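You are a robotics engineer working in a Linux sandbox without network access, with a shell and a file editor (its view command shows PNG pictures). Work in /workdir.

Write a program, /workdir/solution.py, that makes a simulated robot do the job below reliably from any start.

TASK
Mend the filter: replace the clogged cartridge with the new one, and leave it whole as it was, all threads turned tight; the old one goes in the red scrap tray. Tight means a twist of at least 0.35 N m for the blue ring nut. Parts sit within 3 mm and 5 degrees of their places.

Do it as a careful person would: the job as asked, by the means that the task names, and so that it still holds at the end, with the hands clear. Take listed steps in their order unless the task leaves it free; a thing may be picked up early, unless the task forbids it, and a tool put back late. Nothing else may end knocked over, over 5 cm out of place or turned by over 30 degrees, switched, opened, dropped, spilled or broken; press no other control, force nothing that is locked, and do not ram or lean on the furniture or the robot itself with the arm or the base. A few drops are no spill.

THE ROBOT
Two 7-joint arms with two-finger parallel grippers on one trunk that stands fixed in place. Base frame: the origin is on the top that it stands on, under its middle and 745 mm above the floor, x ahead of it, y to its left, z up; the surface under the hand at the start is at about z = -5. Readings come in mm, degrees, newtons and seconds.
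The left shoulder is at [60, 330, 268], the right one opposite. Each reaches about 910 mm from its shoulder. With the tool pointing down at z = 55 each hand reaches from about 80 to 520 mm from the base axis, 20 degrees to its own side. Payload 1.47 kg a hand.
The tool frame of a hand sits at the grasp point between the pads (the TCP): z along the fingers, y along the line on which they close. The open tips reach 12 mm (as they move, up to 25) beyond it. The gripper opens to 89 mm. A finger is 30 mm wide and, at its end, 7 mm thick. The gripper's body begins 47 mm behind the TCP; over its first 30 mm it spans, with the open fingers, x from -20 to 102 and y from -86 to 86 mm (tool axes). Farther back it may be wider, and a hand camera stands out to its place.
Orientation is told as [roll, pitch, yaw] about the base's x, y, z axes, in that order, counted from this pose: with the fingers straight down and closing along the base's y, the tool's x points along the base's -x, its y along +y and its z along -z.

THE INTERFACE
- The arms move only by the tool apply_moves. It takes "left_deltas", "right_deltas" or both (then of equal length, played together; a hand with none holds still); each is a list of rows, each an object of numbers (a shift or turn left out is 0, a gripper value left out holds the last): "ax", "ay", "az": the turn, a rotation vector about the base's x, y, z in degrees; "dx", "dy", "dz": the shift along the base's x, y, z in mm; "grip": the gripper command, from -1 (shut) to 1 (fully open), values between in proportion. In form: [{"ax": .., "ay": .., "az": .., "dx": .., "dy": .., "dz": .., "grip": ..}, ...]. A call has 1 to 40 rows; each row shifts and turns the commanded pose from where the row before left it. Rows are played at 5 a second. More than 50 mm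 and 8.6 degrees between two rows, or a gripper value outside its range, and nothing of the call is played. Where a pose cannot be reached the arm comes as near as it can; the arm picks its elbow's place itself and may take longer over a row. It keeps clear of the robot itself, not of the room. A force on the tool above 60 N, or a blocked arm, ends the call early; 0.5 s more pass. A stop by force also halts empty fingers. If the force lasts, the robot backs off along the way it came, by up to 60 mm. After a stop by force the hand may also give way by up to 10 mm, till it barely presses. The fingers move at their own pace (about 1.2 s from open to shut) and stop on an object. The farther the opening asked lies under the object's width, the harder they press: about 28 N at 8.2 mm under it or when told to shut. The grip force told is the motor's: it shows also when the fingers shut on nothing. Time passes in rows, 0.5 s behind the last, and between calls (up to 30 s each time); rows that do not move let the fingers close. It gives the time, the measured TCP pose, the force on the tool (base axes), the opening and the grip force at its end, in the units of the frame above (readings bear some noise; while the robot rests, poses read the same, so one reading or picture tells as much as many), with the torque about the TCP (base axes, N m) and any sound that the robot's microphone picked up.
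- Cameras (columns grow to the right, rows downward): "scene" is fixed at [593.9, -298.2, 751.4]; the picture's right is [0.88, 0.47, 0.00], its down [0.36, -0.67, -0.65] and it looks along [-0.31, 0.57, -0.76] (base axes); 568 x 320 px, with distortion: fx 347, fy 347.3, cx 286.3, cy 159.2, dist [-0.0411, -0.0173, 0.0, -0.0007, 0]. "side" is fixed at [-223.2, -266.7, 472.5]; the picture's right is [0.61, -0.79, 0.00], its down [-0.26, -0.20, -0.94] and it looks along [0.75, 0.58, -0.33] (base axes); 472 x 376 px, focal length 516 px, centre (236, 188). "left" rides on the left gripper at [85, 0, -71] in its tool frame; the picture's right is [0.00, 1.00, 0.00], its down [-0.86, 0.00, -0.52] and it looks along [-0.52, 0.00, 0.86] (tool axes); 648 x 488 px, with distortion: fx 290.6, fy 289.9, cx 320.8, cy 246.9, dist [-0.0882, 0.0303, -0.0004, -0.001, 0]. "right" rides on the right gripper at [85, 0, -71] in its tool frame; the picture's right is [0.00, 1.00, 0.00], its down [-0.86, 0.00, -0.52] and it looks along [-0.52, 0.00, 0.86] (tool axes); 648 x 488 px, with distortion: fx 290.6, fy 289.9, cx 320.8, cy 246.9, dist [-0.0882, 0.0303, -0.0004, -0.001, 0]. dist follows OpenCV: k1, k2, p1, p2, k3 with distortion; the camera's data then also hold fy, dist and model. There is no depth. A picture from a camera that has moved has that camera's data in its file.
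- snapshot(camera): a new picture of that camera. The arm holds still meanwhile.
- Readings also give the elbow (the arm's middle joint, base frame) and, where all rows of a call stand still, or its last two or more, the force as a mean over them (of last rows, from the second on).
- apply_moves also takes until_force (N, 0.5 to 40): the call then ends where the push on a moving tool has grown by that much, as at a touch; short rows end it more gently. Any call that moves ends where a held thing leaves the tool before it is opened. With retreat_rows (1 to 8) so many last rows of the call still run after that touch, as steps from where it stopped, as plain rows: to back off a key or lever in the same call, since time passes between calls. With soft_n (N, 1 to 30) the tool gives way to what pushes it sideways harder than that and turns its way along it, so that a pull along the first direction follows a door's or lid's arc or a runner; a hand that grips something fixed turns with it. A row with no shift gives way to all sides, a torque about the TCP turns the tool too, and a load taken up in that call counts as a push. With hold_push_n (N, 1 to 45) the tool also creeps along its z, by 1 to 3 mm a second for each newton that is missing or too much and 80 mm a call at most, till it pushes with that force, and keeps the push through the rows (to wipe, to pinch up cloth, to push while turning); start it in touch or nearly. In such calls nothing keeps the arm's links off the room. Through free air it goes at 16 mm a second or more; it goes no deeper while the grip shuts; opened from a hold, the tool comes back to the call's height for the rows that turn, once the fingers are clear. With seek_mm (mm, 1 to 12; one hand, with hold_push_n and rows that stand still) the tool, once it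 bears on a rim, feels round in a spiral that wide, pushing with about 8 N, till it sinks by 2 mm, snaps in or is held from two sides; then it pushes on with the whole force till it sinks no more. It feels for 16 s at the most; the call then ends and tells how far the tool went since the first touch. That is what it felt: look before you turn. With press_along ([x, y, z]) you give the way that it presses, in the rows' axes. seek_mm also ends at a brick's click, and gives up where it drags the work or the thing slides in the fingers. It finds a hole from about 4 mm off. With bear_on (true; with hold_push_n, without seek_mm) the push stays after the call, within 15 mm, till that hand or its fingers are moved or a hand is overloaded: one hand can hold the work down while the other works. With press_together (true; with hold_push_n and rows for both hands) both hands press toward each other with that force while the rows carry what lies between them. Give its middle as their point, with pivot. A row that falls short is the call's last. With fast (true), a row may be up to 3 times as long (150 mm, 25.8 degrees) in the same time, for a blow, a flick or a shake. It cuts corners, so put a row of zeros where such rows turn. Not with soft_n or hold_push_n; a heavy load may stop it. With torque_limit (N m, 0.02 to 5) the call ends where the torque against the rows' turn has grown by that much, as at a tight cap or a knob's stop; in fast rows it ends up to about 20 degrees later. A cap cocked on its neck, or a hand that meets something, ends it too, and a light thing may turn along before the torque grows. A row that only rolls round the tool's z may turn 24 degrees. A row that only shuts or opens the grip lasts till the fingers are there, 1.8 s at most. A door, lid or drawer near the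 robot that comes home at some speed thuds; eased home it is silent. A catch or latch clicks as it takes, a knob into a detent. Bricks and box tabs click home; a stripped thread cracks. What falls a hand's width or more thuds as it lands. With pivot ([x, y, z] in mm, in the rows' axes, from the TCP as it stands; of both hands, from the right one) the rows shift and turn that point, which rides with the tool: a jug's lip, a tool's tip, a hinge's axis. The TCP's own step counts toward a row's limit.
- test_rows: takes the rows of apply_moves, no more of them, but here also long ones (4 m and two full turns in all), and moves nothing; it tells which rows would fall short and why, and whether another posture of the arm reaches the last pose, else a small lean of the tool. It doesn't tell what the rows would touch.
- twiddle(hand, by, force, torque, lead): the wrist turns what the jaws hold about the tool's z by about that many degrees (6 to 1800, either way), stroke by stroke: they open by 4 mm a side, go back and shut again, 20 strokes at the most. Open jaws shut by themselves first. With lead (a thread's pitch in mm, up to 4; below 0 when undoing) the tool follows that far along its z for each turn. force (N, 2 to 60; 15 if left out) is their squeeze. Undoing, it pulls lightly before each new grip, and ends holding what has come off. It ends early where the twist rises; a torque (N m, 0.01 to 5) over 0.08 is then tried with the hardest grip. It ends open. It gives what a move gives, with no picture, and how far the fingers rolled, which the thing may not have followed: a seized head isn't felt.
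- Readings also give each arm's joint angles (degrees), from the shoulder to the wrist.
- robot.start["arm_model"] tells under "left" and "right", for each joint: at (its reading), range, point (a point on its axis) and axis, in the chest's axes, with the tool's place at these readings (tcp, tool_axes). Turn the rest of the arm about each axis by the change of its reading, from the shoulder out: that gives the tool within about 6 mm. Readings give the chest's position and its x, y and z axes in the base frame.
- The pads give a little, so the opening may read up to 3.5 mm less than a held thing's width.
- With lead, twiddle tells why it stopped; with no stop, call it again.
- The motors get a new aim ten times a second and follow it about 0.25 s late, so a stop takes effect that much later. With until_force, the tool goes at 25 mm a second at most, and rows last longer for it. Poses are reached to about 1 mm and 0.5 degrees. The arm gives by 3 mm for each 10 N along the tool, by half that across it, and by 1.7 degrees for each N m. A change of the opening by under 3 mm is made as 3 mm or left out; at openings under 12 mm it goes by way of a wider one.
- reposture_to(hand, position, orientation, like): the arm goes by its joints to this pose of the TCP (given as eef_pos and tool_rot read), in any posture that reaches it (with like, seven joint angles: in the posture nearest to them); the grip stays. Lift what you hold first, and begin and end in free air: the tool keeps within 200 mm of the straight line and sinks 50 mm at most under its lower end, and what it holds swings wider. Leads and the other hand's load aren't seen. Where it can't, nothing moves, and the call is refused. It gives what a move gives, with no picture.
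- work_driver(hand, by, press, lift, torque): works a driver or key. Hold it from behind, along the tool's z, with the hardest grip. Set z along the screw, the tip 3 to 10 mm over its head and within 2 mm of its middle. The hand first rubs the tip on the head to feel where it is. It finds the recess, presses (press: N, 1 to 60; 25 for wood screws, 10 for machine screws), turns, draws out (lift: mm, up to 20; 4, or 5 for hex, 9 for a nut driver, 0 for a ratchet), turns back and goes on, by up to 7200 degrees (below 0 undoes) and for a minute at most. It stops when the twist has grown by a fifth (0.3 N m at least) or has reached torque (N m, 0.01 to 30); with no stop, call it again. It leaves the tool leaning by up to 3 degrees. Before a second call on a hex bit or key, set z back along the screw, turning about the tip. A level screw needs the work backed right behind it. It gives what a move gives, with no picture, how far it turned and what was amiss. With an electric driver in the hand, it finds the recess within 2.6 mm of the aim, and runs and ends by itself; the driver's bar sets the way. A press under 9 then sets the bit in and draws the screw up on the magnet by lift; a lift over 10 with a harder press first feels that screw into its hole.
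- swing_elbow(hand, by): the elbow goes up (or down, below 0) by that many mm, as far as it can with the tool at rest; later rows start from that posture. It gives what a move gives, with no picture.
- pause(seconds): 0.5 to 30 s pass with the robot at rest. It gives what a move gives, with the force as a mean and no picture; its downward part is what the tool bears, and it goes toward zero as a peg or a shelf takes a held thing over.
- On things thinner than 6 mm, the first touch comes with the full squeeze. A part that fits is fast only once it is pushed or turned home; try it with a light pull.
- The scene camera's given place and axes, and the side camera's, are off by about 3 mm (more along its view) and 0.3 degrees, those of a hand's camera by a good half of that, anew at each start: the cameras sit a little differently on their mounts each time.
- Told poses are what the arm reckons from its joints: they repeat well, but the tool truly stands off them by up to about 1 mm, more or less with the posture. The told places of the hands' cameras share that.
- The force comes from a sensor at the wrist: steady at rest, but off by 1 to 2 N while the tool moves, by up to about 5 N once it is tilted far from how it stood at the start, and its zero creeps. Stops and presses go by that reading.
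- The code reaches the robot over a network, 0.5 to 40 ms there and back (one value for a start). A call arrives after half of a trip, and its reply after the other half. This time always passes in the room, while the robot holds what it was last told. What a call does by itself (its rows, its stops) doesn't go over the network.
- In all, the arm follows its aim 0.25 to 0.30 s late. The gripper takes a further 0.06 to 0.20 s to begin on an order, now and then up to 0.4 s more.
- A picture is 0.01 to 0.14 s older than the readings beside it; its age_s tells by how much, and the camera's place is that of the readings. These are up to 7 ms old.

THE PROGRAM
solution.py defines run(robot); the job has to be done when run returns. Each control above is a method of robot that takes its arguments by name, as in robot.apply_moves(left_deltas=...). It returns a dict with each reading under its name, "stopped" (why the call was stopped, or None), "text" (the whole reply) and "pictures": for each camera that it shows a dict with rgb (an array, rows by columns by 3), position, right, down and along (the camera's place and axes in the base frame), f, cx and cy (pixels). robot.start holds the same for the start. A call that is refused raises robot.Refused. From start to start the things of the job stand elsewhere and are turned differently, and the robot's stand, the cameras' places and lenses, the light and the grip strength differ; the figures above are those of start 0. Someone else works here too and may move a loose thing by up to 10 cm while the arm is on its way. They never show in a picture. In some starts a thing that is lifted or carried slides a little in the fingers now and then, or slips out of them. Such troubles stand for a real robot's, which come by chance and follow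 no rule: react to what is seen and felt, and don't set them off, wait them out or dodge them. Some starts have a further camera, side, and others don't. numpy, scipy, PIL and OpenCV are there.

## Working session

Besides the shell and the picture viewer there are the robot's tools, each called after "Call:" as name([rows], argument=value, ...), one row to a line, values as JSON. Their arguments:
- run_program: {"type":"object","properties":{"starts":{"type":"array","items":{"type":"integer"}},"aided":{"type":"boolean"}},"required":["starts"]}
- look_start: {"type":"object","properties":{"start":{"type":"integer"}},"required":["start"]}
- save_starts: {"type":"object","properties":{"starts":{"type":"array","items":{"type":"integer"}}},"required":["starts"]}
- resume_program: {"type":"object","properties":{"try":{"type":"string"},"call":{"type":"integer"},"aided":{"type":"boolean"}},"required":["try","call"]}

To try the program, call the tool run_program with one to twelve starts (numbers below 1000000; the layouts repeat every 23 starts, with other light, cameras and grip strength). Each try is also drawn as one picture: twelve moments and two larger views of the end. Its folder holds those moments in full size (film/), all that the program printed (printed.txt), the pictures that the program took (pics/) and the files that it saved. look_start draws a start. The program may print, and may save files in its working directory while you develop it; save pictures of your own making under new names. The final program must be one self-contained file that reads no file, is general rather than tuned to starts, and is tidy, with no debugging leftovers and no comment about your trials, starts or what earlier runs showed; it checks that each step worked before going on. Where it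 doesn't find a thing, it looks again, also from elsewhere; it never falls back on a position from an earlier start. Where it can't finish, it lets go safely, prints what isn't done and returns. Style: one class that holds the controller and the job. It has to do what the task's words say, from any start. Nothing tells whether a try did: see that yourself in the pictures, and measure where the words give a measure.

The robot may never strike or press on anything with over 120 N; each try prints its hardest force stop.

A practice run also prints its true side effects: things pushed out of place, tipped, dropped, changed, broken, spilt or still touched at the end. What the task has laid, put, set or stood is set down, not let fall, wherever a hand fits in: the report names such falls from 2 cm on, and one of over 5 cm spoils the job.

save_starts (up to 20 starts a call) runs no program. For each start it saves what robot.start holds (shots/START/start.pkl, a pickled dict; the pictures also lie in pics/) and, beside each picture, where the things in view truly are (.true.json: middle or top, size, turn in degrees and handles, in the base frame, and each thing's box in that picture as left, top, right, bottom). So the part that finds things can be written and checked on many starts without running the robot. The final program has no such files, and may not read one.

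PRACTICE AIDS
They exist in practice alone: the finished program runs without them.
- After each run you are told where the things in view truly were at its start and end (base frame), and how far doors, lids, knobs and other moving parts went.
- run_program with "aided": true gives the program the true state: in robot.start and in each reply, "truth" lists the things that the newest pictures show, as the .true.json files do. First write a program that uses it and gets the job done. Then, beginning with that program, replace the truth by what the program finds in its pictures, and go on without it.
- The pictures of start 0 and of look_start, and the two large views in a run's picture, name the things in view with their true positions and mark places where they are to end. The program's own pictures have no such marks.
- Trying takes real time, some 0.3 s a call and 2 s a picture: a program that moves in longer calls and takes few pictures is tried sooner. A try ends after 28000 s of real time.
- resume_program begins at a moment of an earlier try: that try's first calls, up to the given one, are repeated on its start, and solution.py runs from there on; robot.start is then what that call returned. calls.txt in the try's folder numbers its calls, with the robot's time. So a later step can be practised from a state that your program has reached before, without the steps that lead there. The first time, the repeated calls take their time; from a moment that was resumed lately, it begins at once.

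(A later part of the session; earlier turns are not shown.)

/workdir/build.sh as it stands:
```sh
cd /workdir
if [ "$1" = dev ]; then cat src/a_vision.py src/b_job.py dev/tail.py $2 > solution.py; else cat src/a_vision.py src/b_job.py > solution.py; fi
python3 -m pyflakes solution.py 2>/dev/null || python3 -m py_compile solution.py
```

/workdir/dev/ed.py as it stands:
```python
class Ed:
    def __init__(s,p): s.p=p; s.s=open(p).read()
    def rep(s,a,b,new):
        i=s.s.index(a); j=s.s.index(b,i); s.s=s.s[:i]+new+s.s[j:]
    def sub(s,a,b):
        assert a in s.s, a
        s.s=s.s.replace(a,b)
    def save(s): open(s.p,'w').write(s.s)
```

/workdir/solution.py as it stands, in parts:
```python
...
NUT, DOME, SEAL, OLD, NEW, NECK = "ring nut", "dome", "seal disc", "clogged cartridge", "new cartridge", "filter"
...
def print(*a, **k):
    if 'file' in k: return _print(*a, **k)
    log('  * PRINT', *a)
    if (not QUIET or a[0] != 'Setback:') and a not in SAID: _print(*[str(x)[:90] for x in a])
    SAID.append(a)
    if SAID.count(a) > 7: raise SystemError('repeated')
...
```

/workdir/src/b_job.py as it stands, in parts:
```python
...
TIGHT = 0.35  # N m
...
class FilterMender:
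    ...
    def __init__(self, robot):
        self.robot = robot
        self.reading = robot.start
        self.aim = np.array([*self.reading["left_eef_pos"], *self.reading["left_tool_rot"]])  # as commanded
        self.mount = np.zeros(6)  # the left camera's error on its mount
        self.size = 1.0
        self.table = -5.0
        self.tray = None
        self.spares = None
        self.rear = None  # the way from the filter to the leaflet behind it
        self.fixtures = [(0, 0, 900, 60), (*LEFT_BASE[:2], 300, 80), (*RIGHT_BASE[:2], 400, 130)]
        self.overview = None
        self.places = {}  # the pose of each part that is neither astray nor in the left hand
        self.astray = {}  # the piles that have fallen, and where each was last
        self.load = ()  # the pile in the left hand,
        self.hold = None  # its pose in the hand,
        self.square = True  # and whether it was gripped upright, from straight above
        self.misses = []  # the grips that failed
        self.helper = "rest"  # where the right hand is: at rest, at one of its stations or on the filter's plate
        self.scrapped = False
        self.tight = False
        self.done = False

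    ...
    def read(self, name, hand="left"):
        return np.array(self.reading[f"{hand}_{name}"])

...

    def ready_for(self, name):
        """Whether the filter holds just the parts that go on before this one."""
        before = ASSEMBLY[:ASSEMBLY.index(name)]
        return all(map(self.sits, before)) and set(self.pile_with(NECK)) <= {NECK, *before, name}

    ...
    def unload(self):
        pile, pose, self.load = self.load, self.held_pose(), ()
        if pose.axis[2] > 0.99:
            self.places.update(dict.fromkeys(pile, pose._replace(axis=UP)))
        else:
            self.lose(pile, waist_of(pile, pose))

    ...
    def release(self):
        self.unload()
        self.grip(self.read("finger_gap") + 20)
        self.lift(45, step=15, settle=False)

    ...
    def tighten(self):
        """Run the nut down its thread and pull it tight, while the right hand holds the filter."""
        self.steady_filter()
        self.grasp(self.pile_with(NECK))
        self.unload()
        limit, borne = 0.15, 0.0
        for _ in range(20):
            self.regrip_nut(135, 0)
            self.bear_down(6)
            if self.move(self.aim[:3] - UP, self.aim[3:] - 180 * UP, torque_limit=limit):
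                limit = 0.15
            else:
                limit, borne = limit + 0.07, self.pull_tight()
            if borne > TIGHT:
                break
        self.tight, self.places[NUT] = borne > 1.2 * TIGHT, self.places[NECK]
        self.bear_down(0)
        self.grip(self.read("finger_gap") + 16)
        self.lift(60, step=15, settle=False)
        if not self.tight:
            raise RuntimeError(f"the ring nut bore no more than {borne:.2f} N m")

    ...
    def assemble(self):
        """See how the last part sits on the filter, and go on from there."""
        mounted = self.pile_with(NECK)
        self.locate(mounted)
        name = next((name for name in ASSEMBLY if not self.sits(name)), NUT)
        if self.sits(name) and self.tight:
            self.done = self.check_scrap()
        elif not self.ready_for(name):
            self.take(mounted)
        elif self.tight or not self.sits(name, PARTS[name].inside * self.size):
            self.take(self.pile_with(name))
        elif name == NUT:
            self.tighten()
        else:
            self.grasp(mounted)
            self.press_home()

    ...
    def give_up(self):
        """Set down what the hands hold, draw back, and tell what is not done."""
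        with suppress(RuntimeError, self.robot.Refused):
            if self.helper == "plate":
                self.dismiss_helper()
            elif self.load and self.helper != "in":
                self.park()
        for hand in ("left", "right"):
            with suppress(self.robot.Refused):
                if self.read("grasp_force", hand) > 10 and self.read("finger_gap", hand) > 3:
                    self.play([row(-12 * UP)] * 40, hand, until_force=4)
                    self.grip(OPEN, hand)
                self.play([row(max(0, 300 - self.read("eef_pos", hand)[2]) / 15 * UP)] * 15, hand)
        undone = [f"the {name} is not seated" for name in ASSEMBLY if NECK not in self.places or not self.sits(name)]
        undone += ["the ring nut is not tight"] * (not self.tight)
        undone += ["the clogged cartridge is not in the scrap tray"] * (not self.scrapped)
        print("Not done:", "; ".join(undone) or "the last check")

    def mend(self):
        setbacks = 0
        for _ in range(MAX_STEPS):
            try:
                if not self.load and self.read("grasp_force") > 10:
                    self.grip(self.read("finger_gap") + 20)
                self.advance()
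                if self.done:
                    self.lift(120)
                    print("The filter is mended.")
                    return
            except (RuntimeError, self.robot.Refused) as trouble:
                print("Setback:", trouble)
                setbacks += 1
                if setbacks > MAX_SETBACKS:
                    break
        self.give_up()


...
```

Call:
resume_program(try="040_start58", call=93, aided=true)

```text
start 58: the program ran to its end; ended at 208 s after 8 calls; force stops 0; side effects: filter dome is still touched; picture: runs/043_start58/film.png
truly, at the start (base frame, mm): new cartridge middle [211.0, 96.0, 53.0], turned -154.0 degrees; white filter dome middle [362.0, 193.0, 129.0], turned -146.0 degrees; blue ring nut middle [362.0, 193.0, 111.0], turned -146.0 degrees; clogged cartridge middle [362.0, 193.0, 82.0], turned -146.0 degrees; filter scrap top [483.0, 359.0, 0.0], turned -159.0 degrees; limescale filter leaflet middle [443.0, 27.0, 129.0], turned -146.0 degrees; red scrap tray middle [483.0, 359.0, 10.0], turned -159.0 degrees; limescale filter middle [362.0, 193.0, 53.0], turned -146.0 degrees; spares tray middle [211.0, 96.0, 4.0], turned -154.0 degrees
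truly, at the end (base frame, mm): new cartridge middle [211.0, 96.0, 53.0], turned -154.0 degrees; black seal disc middle [359.0, 195.0, 118.0], turned -146.0 degrees; white filter dome middle [359.0, 195.0, 185.0], turned -147.0 degrees; blue ring nut middle [323.0, 336.0, 7.0], turned -89.0 degrees; clogged cartridge middle [359.0, 195.0, 82.0], turned -146.0 degrees; filter scrap top [483.0, 359.0, 0.0], turned -159.0 degrees; limescale filter middle [359.0, 195.0, 53.0], turned -146.0 degrees; limescale filter leaflet middle [443.0, 27.0, 129.0], turned -146.0 degrees; spares tray middle [211.0, 96.0, 4.0], turned -154.0 degrees; red scrap tray middle [483.0, 359.0, 10.0], turned -159.0 degrees; yellow t-shirt middle [190.0, -158.0, 32.0], its own corners (two of the hem, then the upper outer ends) [[149.0, -89.0, -2.0], [206.0, -141.0, -2.0], [118.0, -227.0, -3.0], [216.0, -67.0, -1.0]], the middle of its top edge [198.0, -264.0, -2.0], 17% lying open
('dome',) ('seal disc', 'clogged cartridge', 'filter')
```

```bash
cd /workdir && ./build.sh && grep -c "dev only" solution.py; wc -l solution.py; cp solution.py old/final_044.py
```

```text
0
1414 solution.py
```

Call:
run_program(starts=[66,67,68,69,70,71,72,73,74,75,76,77])

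```text
start 66: the program ran to its end; ended at 792 s after 452 calls; force stops 0; side effects: none; picture: runs/044_start66/film.png
truly, at the start (base frame, mm): new cartridge middle [276.0, -59.0, 52.0], turned -136.0 degrees; white filter dome middle [377.0, 62.0, 127.0], turned -121.0 degrees; blue ring nut middle [377.0, 62.0, 110.0], turned -121.0 degrees; clogged cartridge middle [377.0, 62.0, 81.0], turned -121.0 degrees; filter scrap top [408.0, 271.0, 1.0], turned -129.0 degrees; limescale filter leaflet middle [534.0, -12.0, 130.0], turned -123.0 degrees; spares tray middle [276.0, -59.0, 4.0], turned -136.0 degrees; limescale filter middle [377.0, 62.0, 52.0], turned -121.0 degrees; yellow t-shirt middle [368.0, -329.0, 32.0], its own corners (two of the hem, then the upper outer ends) [[302.0, -284.0, -1.0], [376.0, -307.0, -2.0], [332.0, -422.0, -2.0], [354.0, -235.0, 0.0]], the middle of its top edge [420.0, -421.0, -2.0], 17% lying open; red scrap tray middle [408.0, 271.0, 11.0], turned -129.0 degrees
truly, at the end (base frame, mm): new cartridge middle [379.0, 63.0, 81.0], turned -115.0 degrees; white filter dome middle [378.0, 63.0, 127.0], turned -145.0 degrees; blue ring nut middle [378.0, 63.0, 110.0], turned 93.0 degrees; clogged cartridge middle [406.0, 269.0, 52.0], turned -90.0 degrees; filter scrap top [408.0, 271.0, 1.0], turned -129.0 degrees; red scrap tray middle [408.0, 271.0, 11.0], turned -129.0 degrees; limescale filter middle [378.0, 63.0, 52.0], turned -121.0 degrees; limescale filter leaflet middle [534.0, -12.0, 130.0], turned -123.0 degrees; yellow t-shirt middle [368.0, -329.0, 32.0], its own corners (two of the hem, then the upper outer ends) [[302.0, -284.0, -1.0], [376.0, -307.0, -2.0], [332.0, -422.0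, -2.0], [354.0, -235.0, 0.0]], the middle of its top edge [420.0, -421.0, -2.0], 17% lying open; teal beach shorts middle [751.0, 329.0, 30.0], its own corners (two of the hem, then the upper outer ends) [[717.0, 361.0, -2.0], [658.0, 246.0, -2.0], [748.0, 193.0, 3.0], [847.0, 306.0, -1.0]], the middle of its top edge [730.0, 254.0, -2.0], 18% lying open
The filter is mended.

start 67: the program ran to its end; ended at 779 s after 441 calls; force stops 0; side effects: none; picture: runs/044_start67/film.png
truly, at the start (base frame, mm): new cartridge middle [280.0, 10.0, 63.0], turned -135.0 degrees; white filter dome middle [431.0, 104.0, 148.0], turned -146.0 degrees; blue ring nut middle [431.0, 104.0, 128.0], turned -146.0 degrees; clogged cartridge middle [431.0, 104.0, 95.0], turned -146.0 degrees; filter scrap top [571.0, 274.0, 3.0], turned -160.0 degrees; limescale filter leaflet middle [558.0, -35.0, 132.0], turned -144.0 degrees; limescale filter middle [431.0, 104.0, 63.0], turned -146.0 degrees; spares tray middle [280.0, 10.0, 8.0], turned -135.0 degrees
truly, at the end (base frame, mm): new cartridge middle [431.0, 104.0, 95.0], turned -123.0 degrees; white filter dome middle [431.0, 103.0, 148.0], turned -153.0 degrees; blue ring nut middle [431.0, 103.0, 128.0], turned -67.0 degrees; clogged cartridge middle [571.0, 275.0, 62.0], turned -120.0 degrees; filter scrap top [571.0, 274.0, 3.0], turned -160.0 degrees; red scrap tray middle [571.0, 274.0, 14.0], turned -160.0 degrees; limescale filter middle [431.0, 103.0, 63.0], turned -148.0 degrees; limescale filter leaflet middle [558.0, -35.0, 132.0], turned -144.0 degrees; yellow t-shirt middle [260.0, -248.0, 34.0], its own corners (two of the hem, then the upper outer ends) [[218.0, -179.0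, 1.0], [276.0, -231.0, 0.0], [188.0, -317.0, 0.0], [286.0, -157.0, 2.0]], the middle of its top edge [268.0, -353.0, 0.0], 17% lying open; teal beach shorts middle [882.0, 190.0, 32.0], its own corners (two of the hem, then the upper outer ends) [[866.0, 233.0, 0.0], [764.0, 153.0, 0.0], [823.0, 67.0, 5.0], [960.0, 129.0, 1.0]], the middle of its top edge [832.0, 130.0, 0.0], 18% lying open
The filter is mended.

start 68: the program ran to its end; ended at 892 s after 537 calls; force stops 0; side effects: none; picture: runs/044_start68/film.png
truly, at the start (base frame, mm): new cartridge middle [147.0, 147.0, 56.0], turned -129.0 degrees; white filter dome middle [286.0, 242.0, 138.0], turned -137.0 degrees; blue ring nut middle [286.0, 242.0, 119.0], turned -137.0 degrees; clogged cartridge middle [286.0, 242.0, 87.0], turned -137.0 degrees; filter scrap top [379.0, 401.0, -1.0], turned -135.0 degrees; limescale filter leaflet middle [423.0, 117.0, 128.0], turned -133.0 degrees; red scrap tray middle [379.0, 401.0, 9.0], turned -135.0 degrees; limescale filter middle [286.0, 242.0, 56.0], turned -137.0 degrees; yellow t-shirt middle [168.0, -131.0, 30.0], its own corners (two of the hem, then the upper outer ends) [[117.0, -69.0, -3.0], [182.0, -112.0, -4.0], [108.0, -210.0, -4.0], [181.0, -37.0, -2.0]], the middle of its top edge [192.0, -234.0, -3.0], 17% lying open; spares tray middle [147.0, 147.0, 3.0], turned -129.0 degrees; teal beach shorts middle [719.0, 394.0, 29.0], its own corners (two of the hem, then the upper outer ends) [[696.0, 434.0, -3.0], [607.0, 340.0, -4.0], [678.0, 264.0, 1.0], [804.0, 346.0, -3.0]], the middle of its top edge [677.0, 328.0, -3.0], 18% lying open
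truly, at the end (base frame, mm): new cartridge middle [285.0, 241.0, 87.0], turned -90.0 degrees; white filter dome middle [285.0, 240.0, 138.0], turned -152.0 degrees; blue ring nut middle [284.0, 241.0, 119.0], turned 48.0 degrees; clogged cartridge middle [379.0, 401.0, 56.0], turned -104.0 degrees; filter scrap top [379.0, 401.0, -1.0], turned -135.0 degrees; red scrap tray middle [379.0, 401.0, 9.0], turned -135.0 degrees; limescale filter middle [284.0, 241.0, 56.0], turned -141.0 degrees; limescale filter leaflet middle [423.0, 117.0, 128.0], turned -133.0 degrees; teal beach shorts middle [719.0, 394.0, 29.0], its own corners (two of the hem, then the upper outer ends) [[696.0, 434.0, -3.0], [607.0, 340.0, -4.0], [678.0, 264.0, 1.0], [804.0, 346.0, -3.0]], the middle of its top edge [677.0, 328.0, -3.0], 18% lying open
The filter is mended.

start 69: the program ran to its end; ended at 787 s after 466 calls; force stops 0; side effects: none; picture: runs/044_start69/film.png
truly, at the start (base frame, mm): new cartridge middle [411.0, -5.0, 54.0], turned -106.0 degrees; white filter dome middle [436.0, 144.0, 133.0], turned -105.0 degrees; blue ring nut middle [436.0, 144.0, 114.0], turned -105.0 degrees; clogged cartridge middle [436.0, 144.0, 84.0], turned -105.0 degrees; filter scrap top [429.0, 340.0, -1.0], turned -98.0 degrees; limescale filter leaflet middle [617.0, 66.0, 127.0], turned -103.0 degrees; red scrap tray middle [429.0, 340.0, 10.0], turned -98.0 degrees; spares tray middle [411.0, -5.0, 3.0], turned -106.0 degrees; limescale filter middle [436.0, 144.0, 54.0], turned -105.0 degrees; yellow t-shirt middle [537.0, -233.0, 30.0], its own corners (two of the hem, then the upper outer ends) [[461.0, -209.0, -4.0], [539.0, -210.0, -4.0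], [529.0, -333.0, -4.0], [497.0, -148.0, -2.0]], the middle of its top edge [613.0, -308.0, -4.0], 17% lying open
truly, at the end (base frame, mm): new cartridge middle [438.0, 142.0, 84.0], turned -93.0 degrees; white filter dome middle [437.0, 142.0, 133.0], turned -111.0 degrees; blue ring nut middle [438.0, 142.0, 114.0], turned 45.0 degrees; clogged cartridge middle [429.0, 343.0, 54.0], turned -77.0 degrees; filter scrap top [429.0, 340.0, -1.0], turned -98.0 degrees; red scrap tray middle [429.0, 340.0, 10.0], turned -98.0 degrees; limescale filter middle [438.0, 142.0, 54.0], turned -109.0 degrees; limescale filter leaflet middle [617.0, 66.0, 127.0], turned -103.0 degrees; teal beach shorts middle [720.0, 505.0, 28.0], its own corners (two of the hem, then the upper outer ends) [[678.0, 527.0, -4.0], [654.0, 399.0, -4.0], [755.0, 374.0, 0.0], [818.0, 510.0, -3.0]], the middle of its top edge [720.0, 427.0, -4.0], 18% lying open
The filter is mended.

start 70: the program ran to its end; ended at 785 s after 444 calls; force stops 0; side effects: none; picture: runs/044_start70/film.png
truly, at the start (base frame, mm): new cartridge middle [176.0, 113.0, 61.0], turned -121.0 degrees; white filter dome middle [342.0, 208.0, 144.0], turned -141.0 degrees; blue ring nut middle [342.0, 208.0, 125.0], turned -141.0 degrees; clogged cartridge middle [342.0, 208.0, 93.0], turned -141.0 degrees; filter scrap top [454.0, 408.0, 3.0], turned -135.0 degrees; limescale filter leaflet middle [456.0, 50.0, 132.0], turned -140.0 degrees; limescale filter middle [342.0, 208.0, 61.0], turned -141.0 degrees; red scrap tray middle [454.0, 408.0, 14.0], turned -135.0 degrees; spares tray middle [176.0, 113.0, 8.0], turned -121.0 degrees; yellow t-shirt middle [199.0, -156.0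, 35.0], its own corners (two of the hem, then the upper outer ends) [[152.0, -90.0, 1.0], [214.0, -138.0, 1.0], [133.0, -230.0, 0.0], [218.0, -63.0, 2.0]], the middle of its top edge [216.0, -260.0, 1.0], 17% lying open
truly, at the end (base frame, mm): new cartridge middle [342.0, 209.0, 93.0], turned -85.0 degrees; white filter dome middle [342.0, 210.0, 144.0], turned -153.0 degrees; blue ring nut middle [342.0, 209.0, 125.0], turned -57.0 degrees; clogged cartridge middle [452.0, 409.0, 61.0], turned -113.0 degrees; filter scrap top [454.0, 408.0, 3.0], turned -135.0 degrees; red scrap tray middle [454.0, 408.0, 14.0], turned -135.0 degrees; limescale filter middle [342.0, 209.0, 61.0], turned -142.0 degrees; limescale filter leaflet middle [456.0, 50.0, 132.0], turned -140.0 degrees; teal beach shorts middle [785.0, 329.0, 33.0], its own corners (two of the hem, then the upper outer ends) [[765.0, 371.0, 1.0], [669.0, 283.0, 1.0], [735.0, 202.0, 5.0], [867.0, 276.0, 1.0]], the middle of its top edge [739.0, 266.0, 1.0], 18% lying open
Setback: the seal disc slipped out of the fingers
The filter is mended.

start 71: the program ran to its end; ended at 702 s after 395 calls; force stops 0; side effects: none; picture: runs/044_start71/film.png
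truly, at the start (base frame, mm): new cartridge middle [290.0, 41.0, 58.0], turned -144.0 degrees; white filter dome middle [443.0, 111.0, 142.0], turned -148.0 degrees; blue ring nut middle [443.0, 111.0, 123.0], turned -148.0 degrees; clogged cartridge middle [443.0, 111.0, 90.0], turned -148.0 degrees; filter scrap top [574.0, 278.0, 0.0], turned -162.0 degrees; limescale filter middle [443.0, 111.0, 58.0], turned -148.0 degrees; red scrap tray middle [574.0, 278.0, 11.0], turned -162.0 degrees; limescale filter leaflet middle [558.0, -27.0, 128.0], turned -147.0 degrees; spares tray middle [290.0, 41.0, 4.0], turned -144.0 degrees; yellow t-shirt middle [257.0, -233.0, 31.0], its own corners (two of the hem, then the upper outer ends) [[218.0, -163.0, -3.0], [274.0, -217.0, -3.0], [182.0, -299.0, -3.0], [287.0, -143.0, -2.0]], the middle of its top edge [261.0, -339.0, -3.0], 17% lying open
truly, at the end (base frame, mm): new cartridge middle [444.0, 111.0, 90.0], turned -123.0 degrees; white filter dome middle [444.0, 111.0, 142.0], turned -178.0 degrees; blue ring nut middle [444.0, 111.0, 123.0], turned 25.0 degrees; clogged cartridge middle [571.0, 276.0, 58.0], turned -123.0 degrees; filter scrap top [575.0, 278.0, 0.0], turned -162.0 degrees; red scrap tray middle [575.0, 278.0, 11.0], turned -162.0 degrees; limescale filter middle [444.0, 111.0, 58.0], turned -149.0 degrees; limescale filter leaflet middle [558.0, -27.0, 128.0], turned -147.0 degrees; yellow t-shirt middle [257.0, -233.0, 31.0], its own corners (two of the hem, then the upper outer ends) [[218.0, -163.0, -3.0], [274.0, -217.0, -3.0], [182.0, -299.0, -3.0], [287.0, -143.0, -2.0]], the middle of its top edge [261.0, -339.0, -3.0], 17% lying open; teal beach shorts middle [898.0, 177.0, 29.0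], its own corners (two of the hem, then the upper outer ends) [[883.0, 221.0, -3.0], [777.0, 145.0, -3.0], [833.0, 57.0, 1.0], [973.0, 114.0, -2.0]], the middle of its top edge [844.0, 120.0, -3.0], 18% lying open
The filter is mended.

start 72: the program ran to its end; ended at 774 s after 439 calls; force stops 0; side effects: none; picture: runs/044_start72/film.png
truly, at the start (base frame, mm): new cartridge middle [284.0, -40.0, 55.0], turned -115.0 degrees; white filter dome middle [394.0, 85.0, 130.0], turned -124.0 degrees; blue ring nut middle [394.0, 85.0, 113.0], turned -124.0 degrees; clogged cartridge middle [394.0, 85.0, 83.0], turned -124.0 degrees; filter scrap top [428.0, 287.0, 2.0], turned -120.0 degrees; limescale filter leaflet middle [582.0, 28.0, 130.0], turned -124.0 degrees; spares tray middle [284.0, -40.0, 6.0], turned -115.0 degrees; limescale filter middle [394.0, 85.0, 55.0], turned -124.0 degrees; red scrap tray middle [428.0, 287.0, 13.0], turned -120.0 degrees; yellow t-shirt middle [365.0, -305.0, 33.0], its own corners (two of the hem, then the upper outer ends) [[301.0, -256.0, -1.0], [374.0, -283.0, -1.0], [324.0, -396.0, -1.0], [356.0, -211.0, 1.0]], the middle of its top edge [412.0, -400.0, -1.0], 17% lying open
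truly, at the end (base frame, mm): new cartridge middle [395.0, 81.0, 83.0], turned -100.0 degrees; white filter dome middle [396.0, 81.0, 130.0], turned -129.0 degrees; blue ring nut middle [396.0, 81.0, 113.0], turned 19.0 degrees; clogged cartridge middle [427.0, 290.0, 55.0], turned -95.0 degrees; filter scrap top [428.0, 287.0, 2.0], turned -120.0 degrees; red scrap tray middle [428.0, 287.0, 13.0], turned -120.0 degrees; limescale filter middle [396.0, 81.0, 55.0], turned -129.0 degrees; limescale filter leaflet middle [582.0, 28.0, 130.0], turned -124.0 degrees; yellow t-shirt middle [365.0, -305.0, 33.0], its own corners (two of the hem, then the upper outer ends) [[301.0, -256.0, -1.0], [374.0, -283.0, -1.0], [324.0, -396.0, -1.0], [356.0, -211.0, 1.0]], the middle of its top edge [412.0, -400.0, -1.0], 17% lying open; teal beach shorts middle [781.0, 332.0, 31.0], its own corners (two of the hem, then the upper outer ends) [[749.0, 366.0, -1.0], [684.0, 254.0, -1.0], [771.0, 196.0, 3.0], [875.0, 305.0, 0.0]], the middle of its top edge [756.0, 258.0, -1.0], 18% lying open
The filter is mended.

start 73: the program ran to its end; ended at 812 s after 477 calls; force stops 0; side effects: none; picture: runs/044_start73/film.png
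truly, at the start (base frame, mm): new cartridge middle [273.0, -59.0, 57.0], turned -129.0 degrees; white filter dome middle [380.0, 67.0, 134.0], turned -122.0 degrees; blue ring nut middle [380.0, 67.0, 117.0], turned -122.0 degrees; clogged cartridge middle [380.0, 67.0, 86.0], turned -122.0 degrees; filter scrap top [482.0, 252.0, 3.0], turned -119.0 degrees; spares tray middle [273.0, -59.0, 7.0], turned -129.0 degrees; limescale filter middle [380.0, 67.0, 57.0], turned -122.0 degrees; limescale filter leaflet middle [562.0, 8.0, 131.0], turned -123.0 degrees; red scrap tray middle [482.0, 252.0, 15.0], turned -119.0 degrees; yellow t-shirt middle [365.0, -324.0, 34.0], its own corners (two of the hem, then the upper outer ends) [[299.0, -278.0, 0.0], [373.0, -302.0, 0.0], [327.0, -416.0, 0.0], [352.0, -230.0, 2.0]], the middle of its top edge [415.0, -417.0, 0.0], 17% lying open
truly, at the end (base frame, mm): new cartridge middle [382.0, 68.0, 86.0], turned -108.0 degrees; white filter dome middle [382.0, 69.0, 134.0], turned -114.0 degrees; blue ring nut middle [382.0, 68.0, 116.0], turned 24.0 degrees; clogged cartridge middle [482.0, 249.0, 57.0], turned -92.0 degrees; filter scrap top [482.0, 252.0, 3.0], turned -119.0 degrees; red scrap tray middle [482.0, 252.0, 15.0], turned -119.0 degrees; limescale filter leaflet middle [562.0, 8.0, 131.0], turned -123.0 degrees; limescale filter middle [382.0, 68.0, 57.0], turned -122.0 degrees; teal beach shorts middle [758.0, 327.0, 32.0], its own corners (two of the hem, then the upper outer ends) [[725.0, 360.0, 0.0], [664.0, 246.0, 0.0], [753.0, 191.0, 4.0], [853.0, 303.0, 1.0]], the middle of its top edge [736.0, 252.0, 0.0], 18% lying open; yellow t-shirt middle [365.0, -324.0, 34.0], its own corners (two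 of the hem, then the upper outer ends) [[299.0, -278.0, 0.0], [373.0, -302.0, 0.0], [327.0, -416.0, 0.0], [352.0, -230.0, 2.0]], the middle of its top edge [415.0, -417.0, 0.0], 17% lying open
truly, parts that move: teal welcome box left side turns from 90 (shut) to 0 (open) degrees: -0 at the start, -0 to -0 on the way, -0 at the end; teal welcome box right side turns from 90 (shut) to 0 (open) degrees: -0 at the start, -0 to -0 on the way, -0 at the end; teal welcome box front wall turns from 90 (shut) to 0 (open) degrees: -0 at the start, -0 to -0 on the way, -0 at the end; teal welcome box left front ear turns from 90 (shut) to 0 (open) degrees: -0 at the start, -0 to -0 on the way, -0 at the end
The filter is mended.

start 74: the program ran to its end; ended at 890 s after 546 calls; force stops 0; side effects: none; picture: runs/044_start74/film.png
truly, at the start (base frame, mm): new cartridge middle [436.0, -186.0, 50.0], turned -98.0 degrees; white filter dome middle [428.0, 11.0, 127.0], turned -93.0 degrees; blue ring nut middle [428.0, 11.0, 109.0], turned -93.0 degrees; clogged cartridge middle [428.0, 11.0, 79.0], turned -93.0 degrees; filter scrap top [367.0, 201.0, -4.0], turned -79.0 degrees; spares tray middle [436.0, -186.0, 0.0], turned -98.0 degrees; limescale filter middle [428.0, 11.0, 50.0], turned -93.0 degrees; limescale filter leaflet middle [625.0, -13.0, 125.0], turned -94.0 degrees; red scrap tray middle [367.0, 201.0, 6.0], turned -79.0 degrees
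truly, at the end (base frame, mm): new cartridge middle [431.0, 8.0, 80.0], turned -89.0 degrees; white filter dome middle [432.0, 8.0, 127.0], turned -98.0 degrees; blue ring nut middle [431.0, 8.0, 109.0], turned 126.0 degrees; clogged cartridge middle [369.0, 198.0, 50.0], turned -71.0 degrees; filter scrap top [367.0, 201.0, -4.0], turned -79.0 degrees; red scrap tray middle [367.0, 201.0, 6.0], turned -79.0 degrees; limescale filter middle [431.0, 8.0, 50.0], turned -97.0 degrees; limescale filter leaflet middle [625.0, -13.0, 125.0], turned -94.0 degrees; teal beach shorts middle [633.0, 422.0, 26.0], its own corners (two of the hem, then the upper outer ends) [[588.0, 434.0, -6.0], [590.0, 305.0, -6.0], [695.0, 300.0, -2.0], [728.0, 447.0, -6.0]], the middle of its top edge [650.0, 345.0, -6.0], 18% lying open
The filter is mended.

start 75: the program ran to its end; ended at 781 s after 443 calls; force stops 0; side effects: none; picture: runs/044_start75/film.png
truly, at the start (base frame, mm): new cartridge middle [416.0, 35.0, 57.0], turned -77.0 degrees; white filter dome middle [422.0, 214.0, 136.0], turned -89.0 degrees; blue ring nut middle [422.0, 214.0, 118.0], turned -89.0 degrees; clogged cartridge middle [422.0, 214.0, 87.0], turned -89.0 degrees; filter scrap top [361.0, 412.0, 2.0], turned -98.0 degrees; spares tray middle [416.0, 35.0, 6.0], turned -77.0 degrees; red scrap tray middle [361.0, 412.0, 14.0], turned -98.0 degrees; limescale filter leaflet middle [600.0, 259.0, 131.0], turned -89.0 degrees; limescale filter middle [422.0, 214.0, 57.0], turned -89.0 degrees; yellow t-shirt middle [624.0, -121.0, 33.0], its own corners (two of the hem, then the upper outer ends) [[544.0, -118.0, 0.0], [619.0, -98.0, -1.0], [643.0, -219.0, -1.0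], [562.0, -49.0, 1.0]], the middle of its top edge [717.0, -171.0, 0.0], 17% lying open
truly, at the end (base frame, mm): new cartridge middle [421.0, 216.0, 87.0], turned -60.0 degrees; white filter dome middle [422.0, 217.0, 136.0], turned -103.0 degrees; blue ring nut middle [421.0, 216.0, 118.0], turned 140.0 degrees; clogged cartridge middle [360.0, 412.0, 57.0], turned -56.0 degrees; filter scrap top [361.0, 412.0, 2.0], turned -98.0 degrees; red scrap tray middle [361.0, 412.0, 14.0], turned -98.0 degrees; limescale filter middle [421.0, 216.0, 57.0], turned -90.0 degrees; limescale filter leaflet middle [600.0, 259.0, 131.0], turned -89.0 degrees; teal beach shorts middle [595.0, 639.0, 32.0], its own corners (two of the hem, then the upper outer ends) [[550.0, 649.0, -1.0], [562.0, 519.0, -1.0], [666.0, 523.0, 4.0], [688.0, 672.0, 0.0]], the middle of its top edge [618.0, 564.0, -1.0], 18% lying open
The filter is mended.

start 76: the program ran to its end; ended at 773 s after 430 calls; force stops 0; side effects: none; picture: runs/044_start76/film.png
truly, at the start (base frame, mm): new cartridge middle [187.0, 114.0, 56.0], turned -156.0 degrees; white filter dome middle [358.0, 202.0, 138.0], turned -145.0 degrees; blue ring nut middle [358.0, 202.0, 119.0], turned -145.0 degrees; clogged cartridge middle [358.0, 202.0, 87.0], turned -145.0 degrees; filter scrap top [472.0, 378.0, 0.0], turned -140.0 degrees; limescale filter leaflet middle [498.0, 75.0, 128.0], turned -148.0 degrees; red scrap tray middle [472.0, 378.0, 11.0], turned -140.0 degrees; limescale filter middle [358.0, 202.0, 56.0], turned -145.0 degrees; spares tray middle [187.0, 114.0, 4.0], turned -156.0 degrees
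truly, at the end (base frame, mm): new cartridge middle [358.0, 203.0, 88.0], turned -121.0 degrees; white filter dome middle [358.0, 203.0, 138.0], turned -149.0 degrees; blue ring nut middle [358.0, 203.0, 119.0], turned 152.0 degrees; clogged cartridge middle [472.0, 377.0, 57.0], turned -115.0 degrees; filter scrap top [472.0, 378.0, 0.0], turned -140.0 degrees; red scrap tray middle [472.0, 378.0, 11.0], turned -140.0 degrees; limescale filter middle [358.0, 203.0, 56.0], turned -145.0 degrees; limescale filter leaflet middle [498.0, 75.0, 128.0], turned -148.0 degrees; teal beach shorts middle [807.0, 296.0, 29.0], its own corners (two of the hem, then the upper outer ends) [[789.0, 339.0, -3.0], [689.0, 257.0, -3.0], [750.0, 172.0, 1.0], [886.0, 237.0, -2.0]], the middle of its top edge [757.0, 235.0, -3.0], 18% lying open
The filter is mended.

start 77: the program ran to its end; ended at 821 s after 473 calls; force stops 0; side effects: none; picture: runs/044_start77/film.png
truly, at the start (base frame, mm): new cartridge middle [401.0, 31.0, 56.0], turned -81.0 degrees; white filter dome middle [433.0, 198.0, 135.0], turned -91.0 degrees; blue ring nut middle [433.0, 198.0, 116.0], turned -91.0 degrees; clogged cartridge middle [433.0, 198.0, 86.0], turned -91.0 degrees; filter scrap top [359.0, 411.0, 2.0], turned -121.0 degrees; red scrap tray middle [359.0, 411.0, 13.0], turned -121.0 degrees; spares tray middle [401.0, 31.0, 5.0], turned -81.0 degrees; teal beach shorts middle [627.0, 614.0, 31.0], its own corners (two of the hem, then the upper outer ends) [[581.0, 626.0, -1.0], [587.0, 496.0, -1.0], [691.0, 494.0, 3.0], [721.0, 642.0, 0.0]], the middle of its top edge [645.0, 538.0, -1.0], 18% lying open; limescale filter middle [433.0, 198.0,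 56.0], turned -91.0 degrees; limescale filter leaflet middle [639.0, 184.0, 130.0], turned -91.0 degrees
truly, at the end (base frame, mm): new cartridge middle [433.0, 198.0, 86.0], turned -75.0 degrees; white filter dome middle [433.0, 198.0, 134.0], turned -118.0 degrees; blue ring nut middle [434.0, 199.0, 116.0], turned 32.0 degrees; clogged cartridge middle [355.0, 412.0, 56.0], turned -58.0 degrees; filter scrap top [359.0, 411.0, 2.0], turned -121.0 degrees; red scrap tray middle [359.0, 411.0, 13.0], turned -121.0 degrees; limescale filter middle [434.0, 199.0, 56.0], turned -92.0 degrees; limescale filter leaflet middle [639.0, 184.0, 130.0], turned -91.0 degrees; teal beach shorts middle [627.0, 614.0, 31.0], its own corners (two of the hem, then the upper outer ends) [[581.0, 626.0, -1.0], [587.0, 496.0, -1.0], [691.0, 494.0, 3.0], [721.0, 642.0, 0.0]], the middle of its top edge [645.0, 538.0, -1.0], 18% lying open
Setback: the fingers missed the dome
The filter is mended.
```

View /workdir/runs/044_start70/film.png

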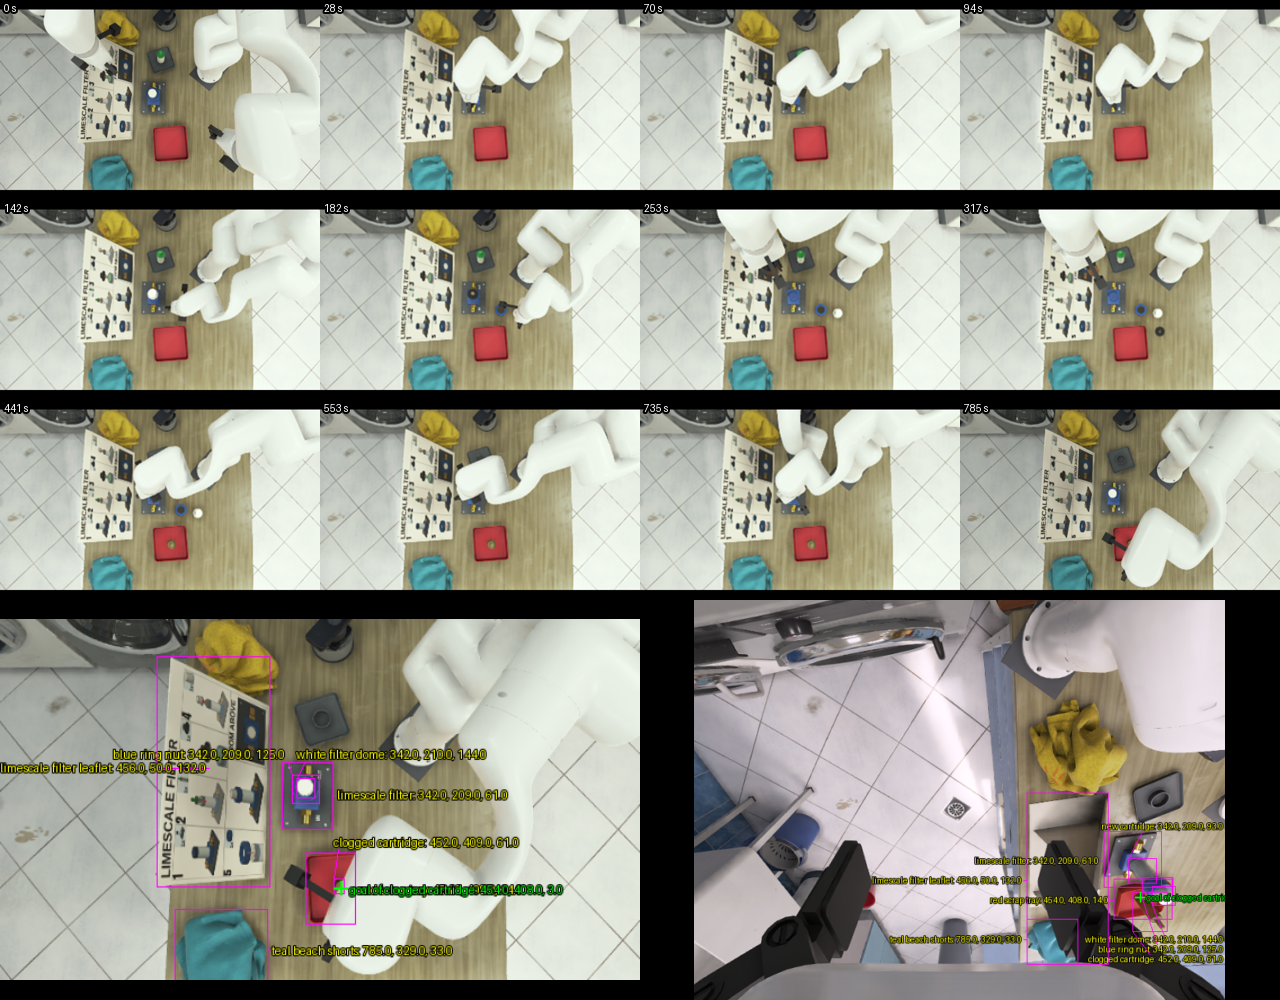

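```bash
cd /workdir; tail -32 runs/044_start70/calls.txt | cut -c1-220; grep -c . runs/044_start70/calls.txt; ls runs/044_start70/film
```

```text
413 737.1 s apply_moves
414 738.1 s pause
415 739.1 s pause
416 740.3 s apply_moves
417 741.4 s pause
418 742.4 s pause
419 743.6 s apply_moves
420 744.6 s pause
421 745.6 s pause
422 746.8 s apply_moves
423 747.9 s pause
424 748.9 s pause
425 750.1 s apply_moves
426 751.9 s apply_moves
427 753.2 s apply_moves
428 754.6 s apply_moves
429 756.4 s apply_moves
430 761.0 s apply_moves
431 766.2 s reposture_to
432 768.4 s apply_moves
433 769.8 s apply_moves
434 769.8 s snapshot
435 772.0 s apply_moves
436 773.2 s apply_moves
437 773.3 s snapshot
438 779.8 s apply_moves
439 779.9 s snapshot
440 782.1 s apply_moves
441 783.3 s apply_moves
442 783.3 s snapshot
443 783.5 s snapshot
444 785.4 s apply_moves
444
00_0s.png
01_28s.png
02_70s.png
03_94s.png
04_142s.png
05_182s.png
06_253s.png
07_317s.png
08_441s.png
09_553s.png
10_735s.png
11_785s.png
```

```bash
cd /workdir && cat > /tmp/e.py <<'EOF'
exec(open('dev/ed.py').read())
e=Ed('src/b_job.py')
e.sub('''        self.tight = False
        self.done''','''        self.twist = 0.0  # that the nut has borne at the end of its thread
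        self.done''')
e.sub('''        self.unload()
        self.tight = False
''','''        self.unload()
        self.twist = 0.0
''')
e.sub('''    def ready_for(self, name):''','''    def tight(self):
        return self.twist > 1.2 * TIGHT

    def ready_for(self, name):''')
e.sub('''        self.tight, self.places[NUT] = borne > 1.2 * TIGHT, self.places[NECK]''','''        self.twist, self.places[NUT] = borne, self.places[NECK]''')
e.sub('if not self.tight:','if not self.tight():')
e.sub('and self.tight:','and self.tight():')
e.sub('elif self.tight or','elif self.tight() or')
e.sub('(not self.tight)','(not self.tight())')
e.sub('print("The filter is mended.")','print(f"The filter is mended; its ring nut bore {self.twist:.2f} N m.")')
e.save()
EOF
python3 /tmp/e.py; ./build.sh; grep -n "self.tight\b\|self.twist" solution.py; cp solution.py old/final_045.py
```

```text
495:        self.twist = 0.0  # that the nut has borne at the end of its thread
648:        return self.twist > 1.2 * TIGHT
1216:        self.twist = 0.0
1264:        self.twist, self.places[NUT] = borne, self.places[NECK]
1268:        if not self.tight():
1345:        if self.sits(name) and self.tight():
1349:        elif self.tight() or not self.sits(name, PARTS[name].inside * self.size):
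1393:        undone += ["the ring nut is not tight"] * (not self.tight())
1406:                    print(f"The filter is mended; its ring nut bore {self.twist:.2f} N m.")
```

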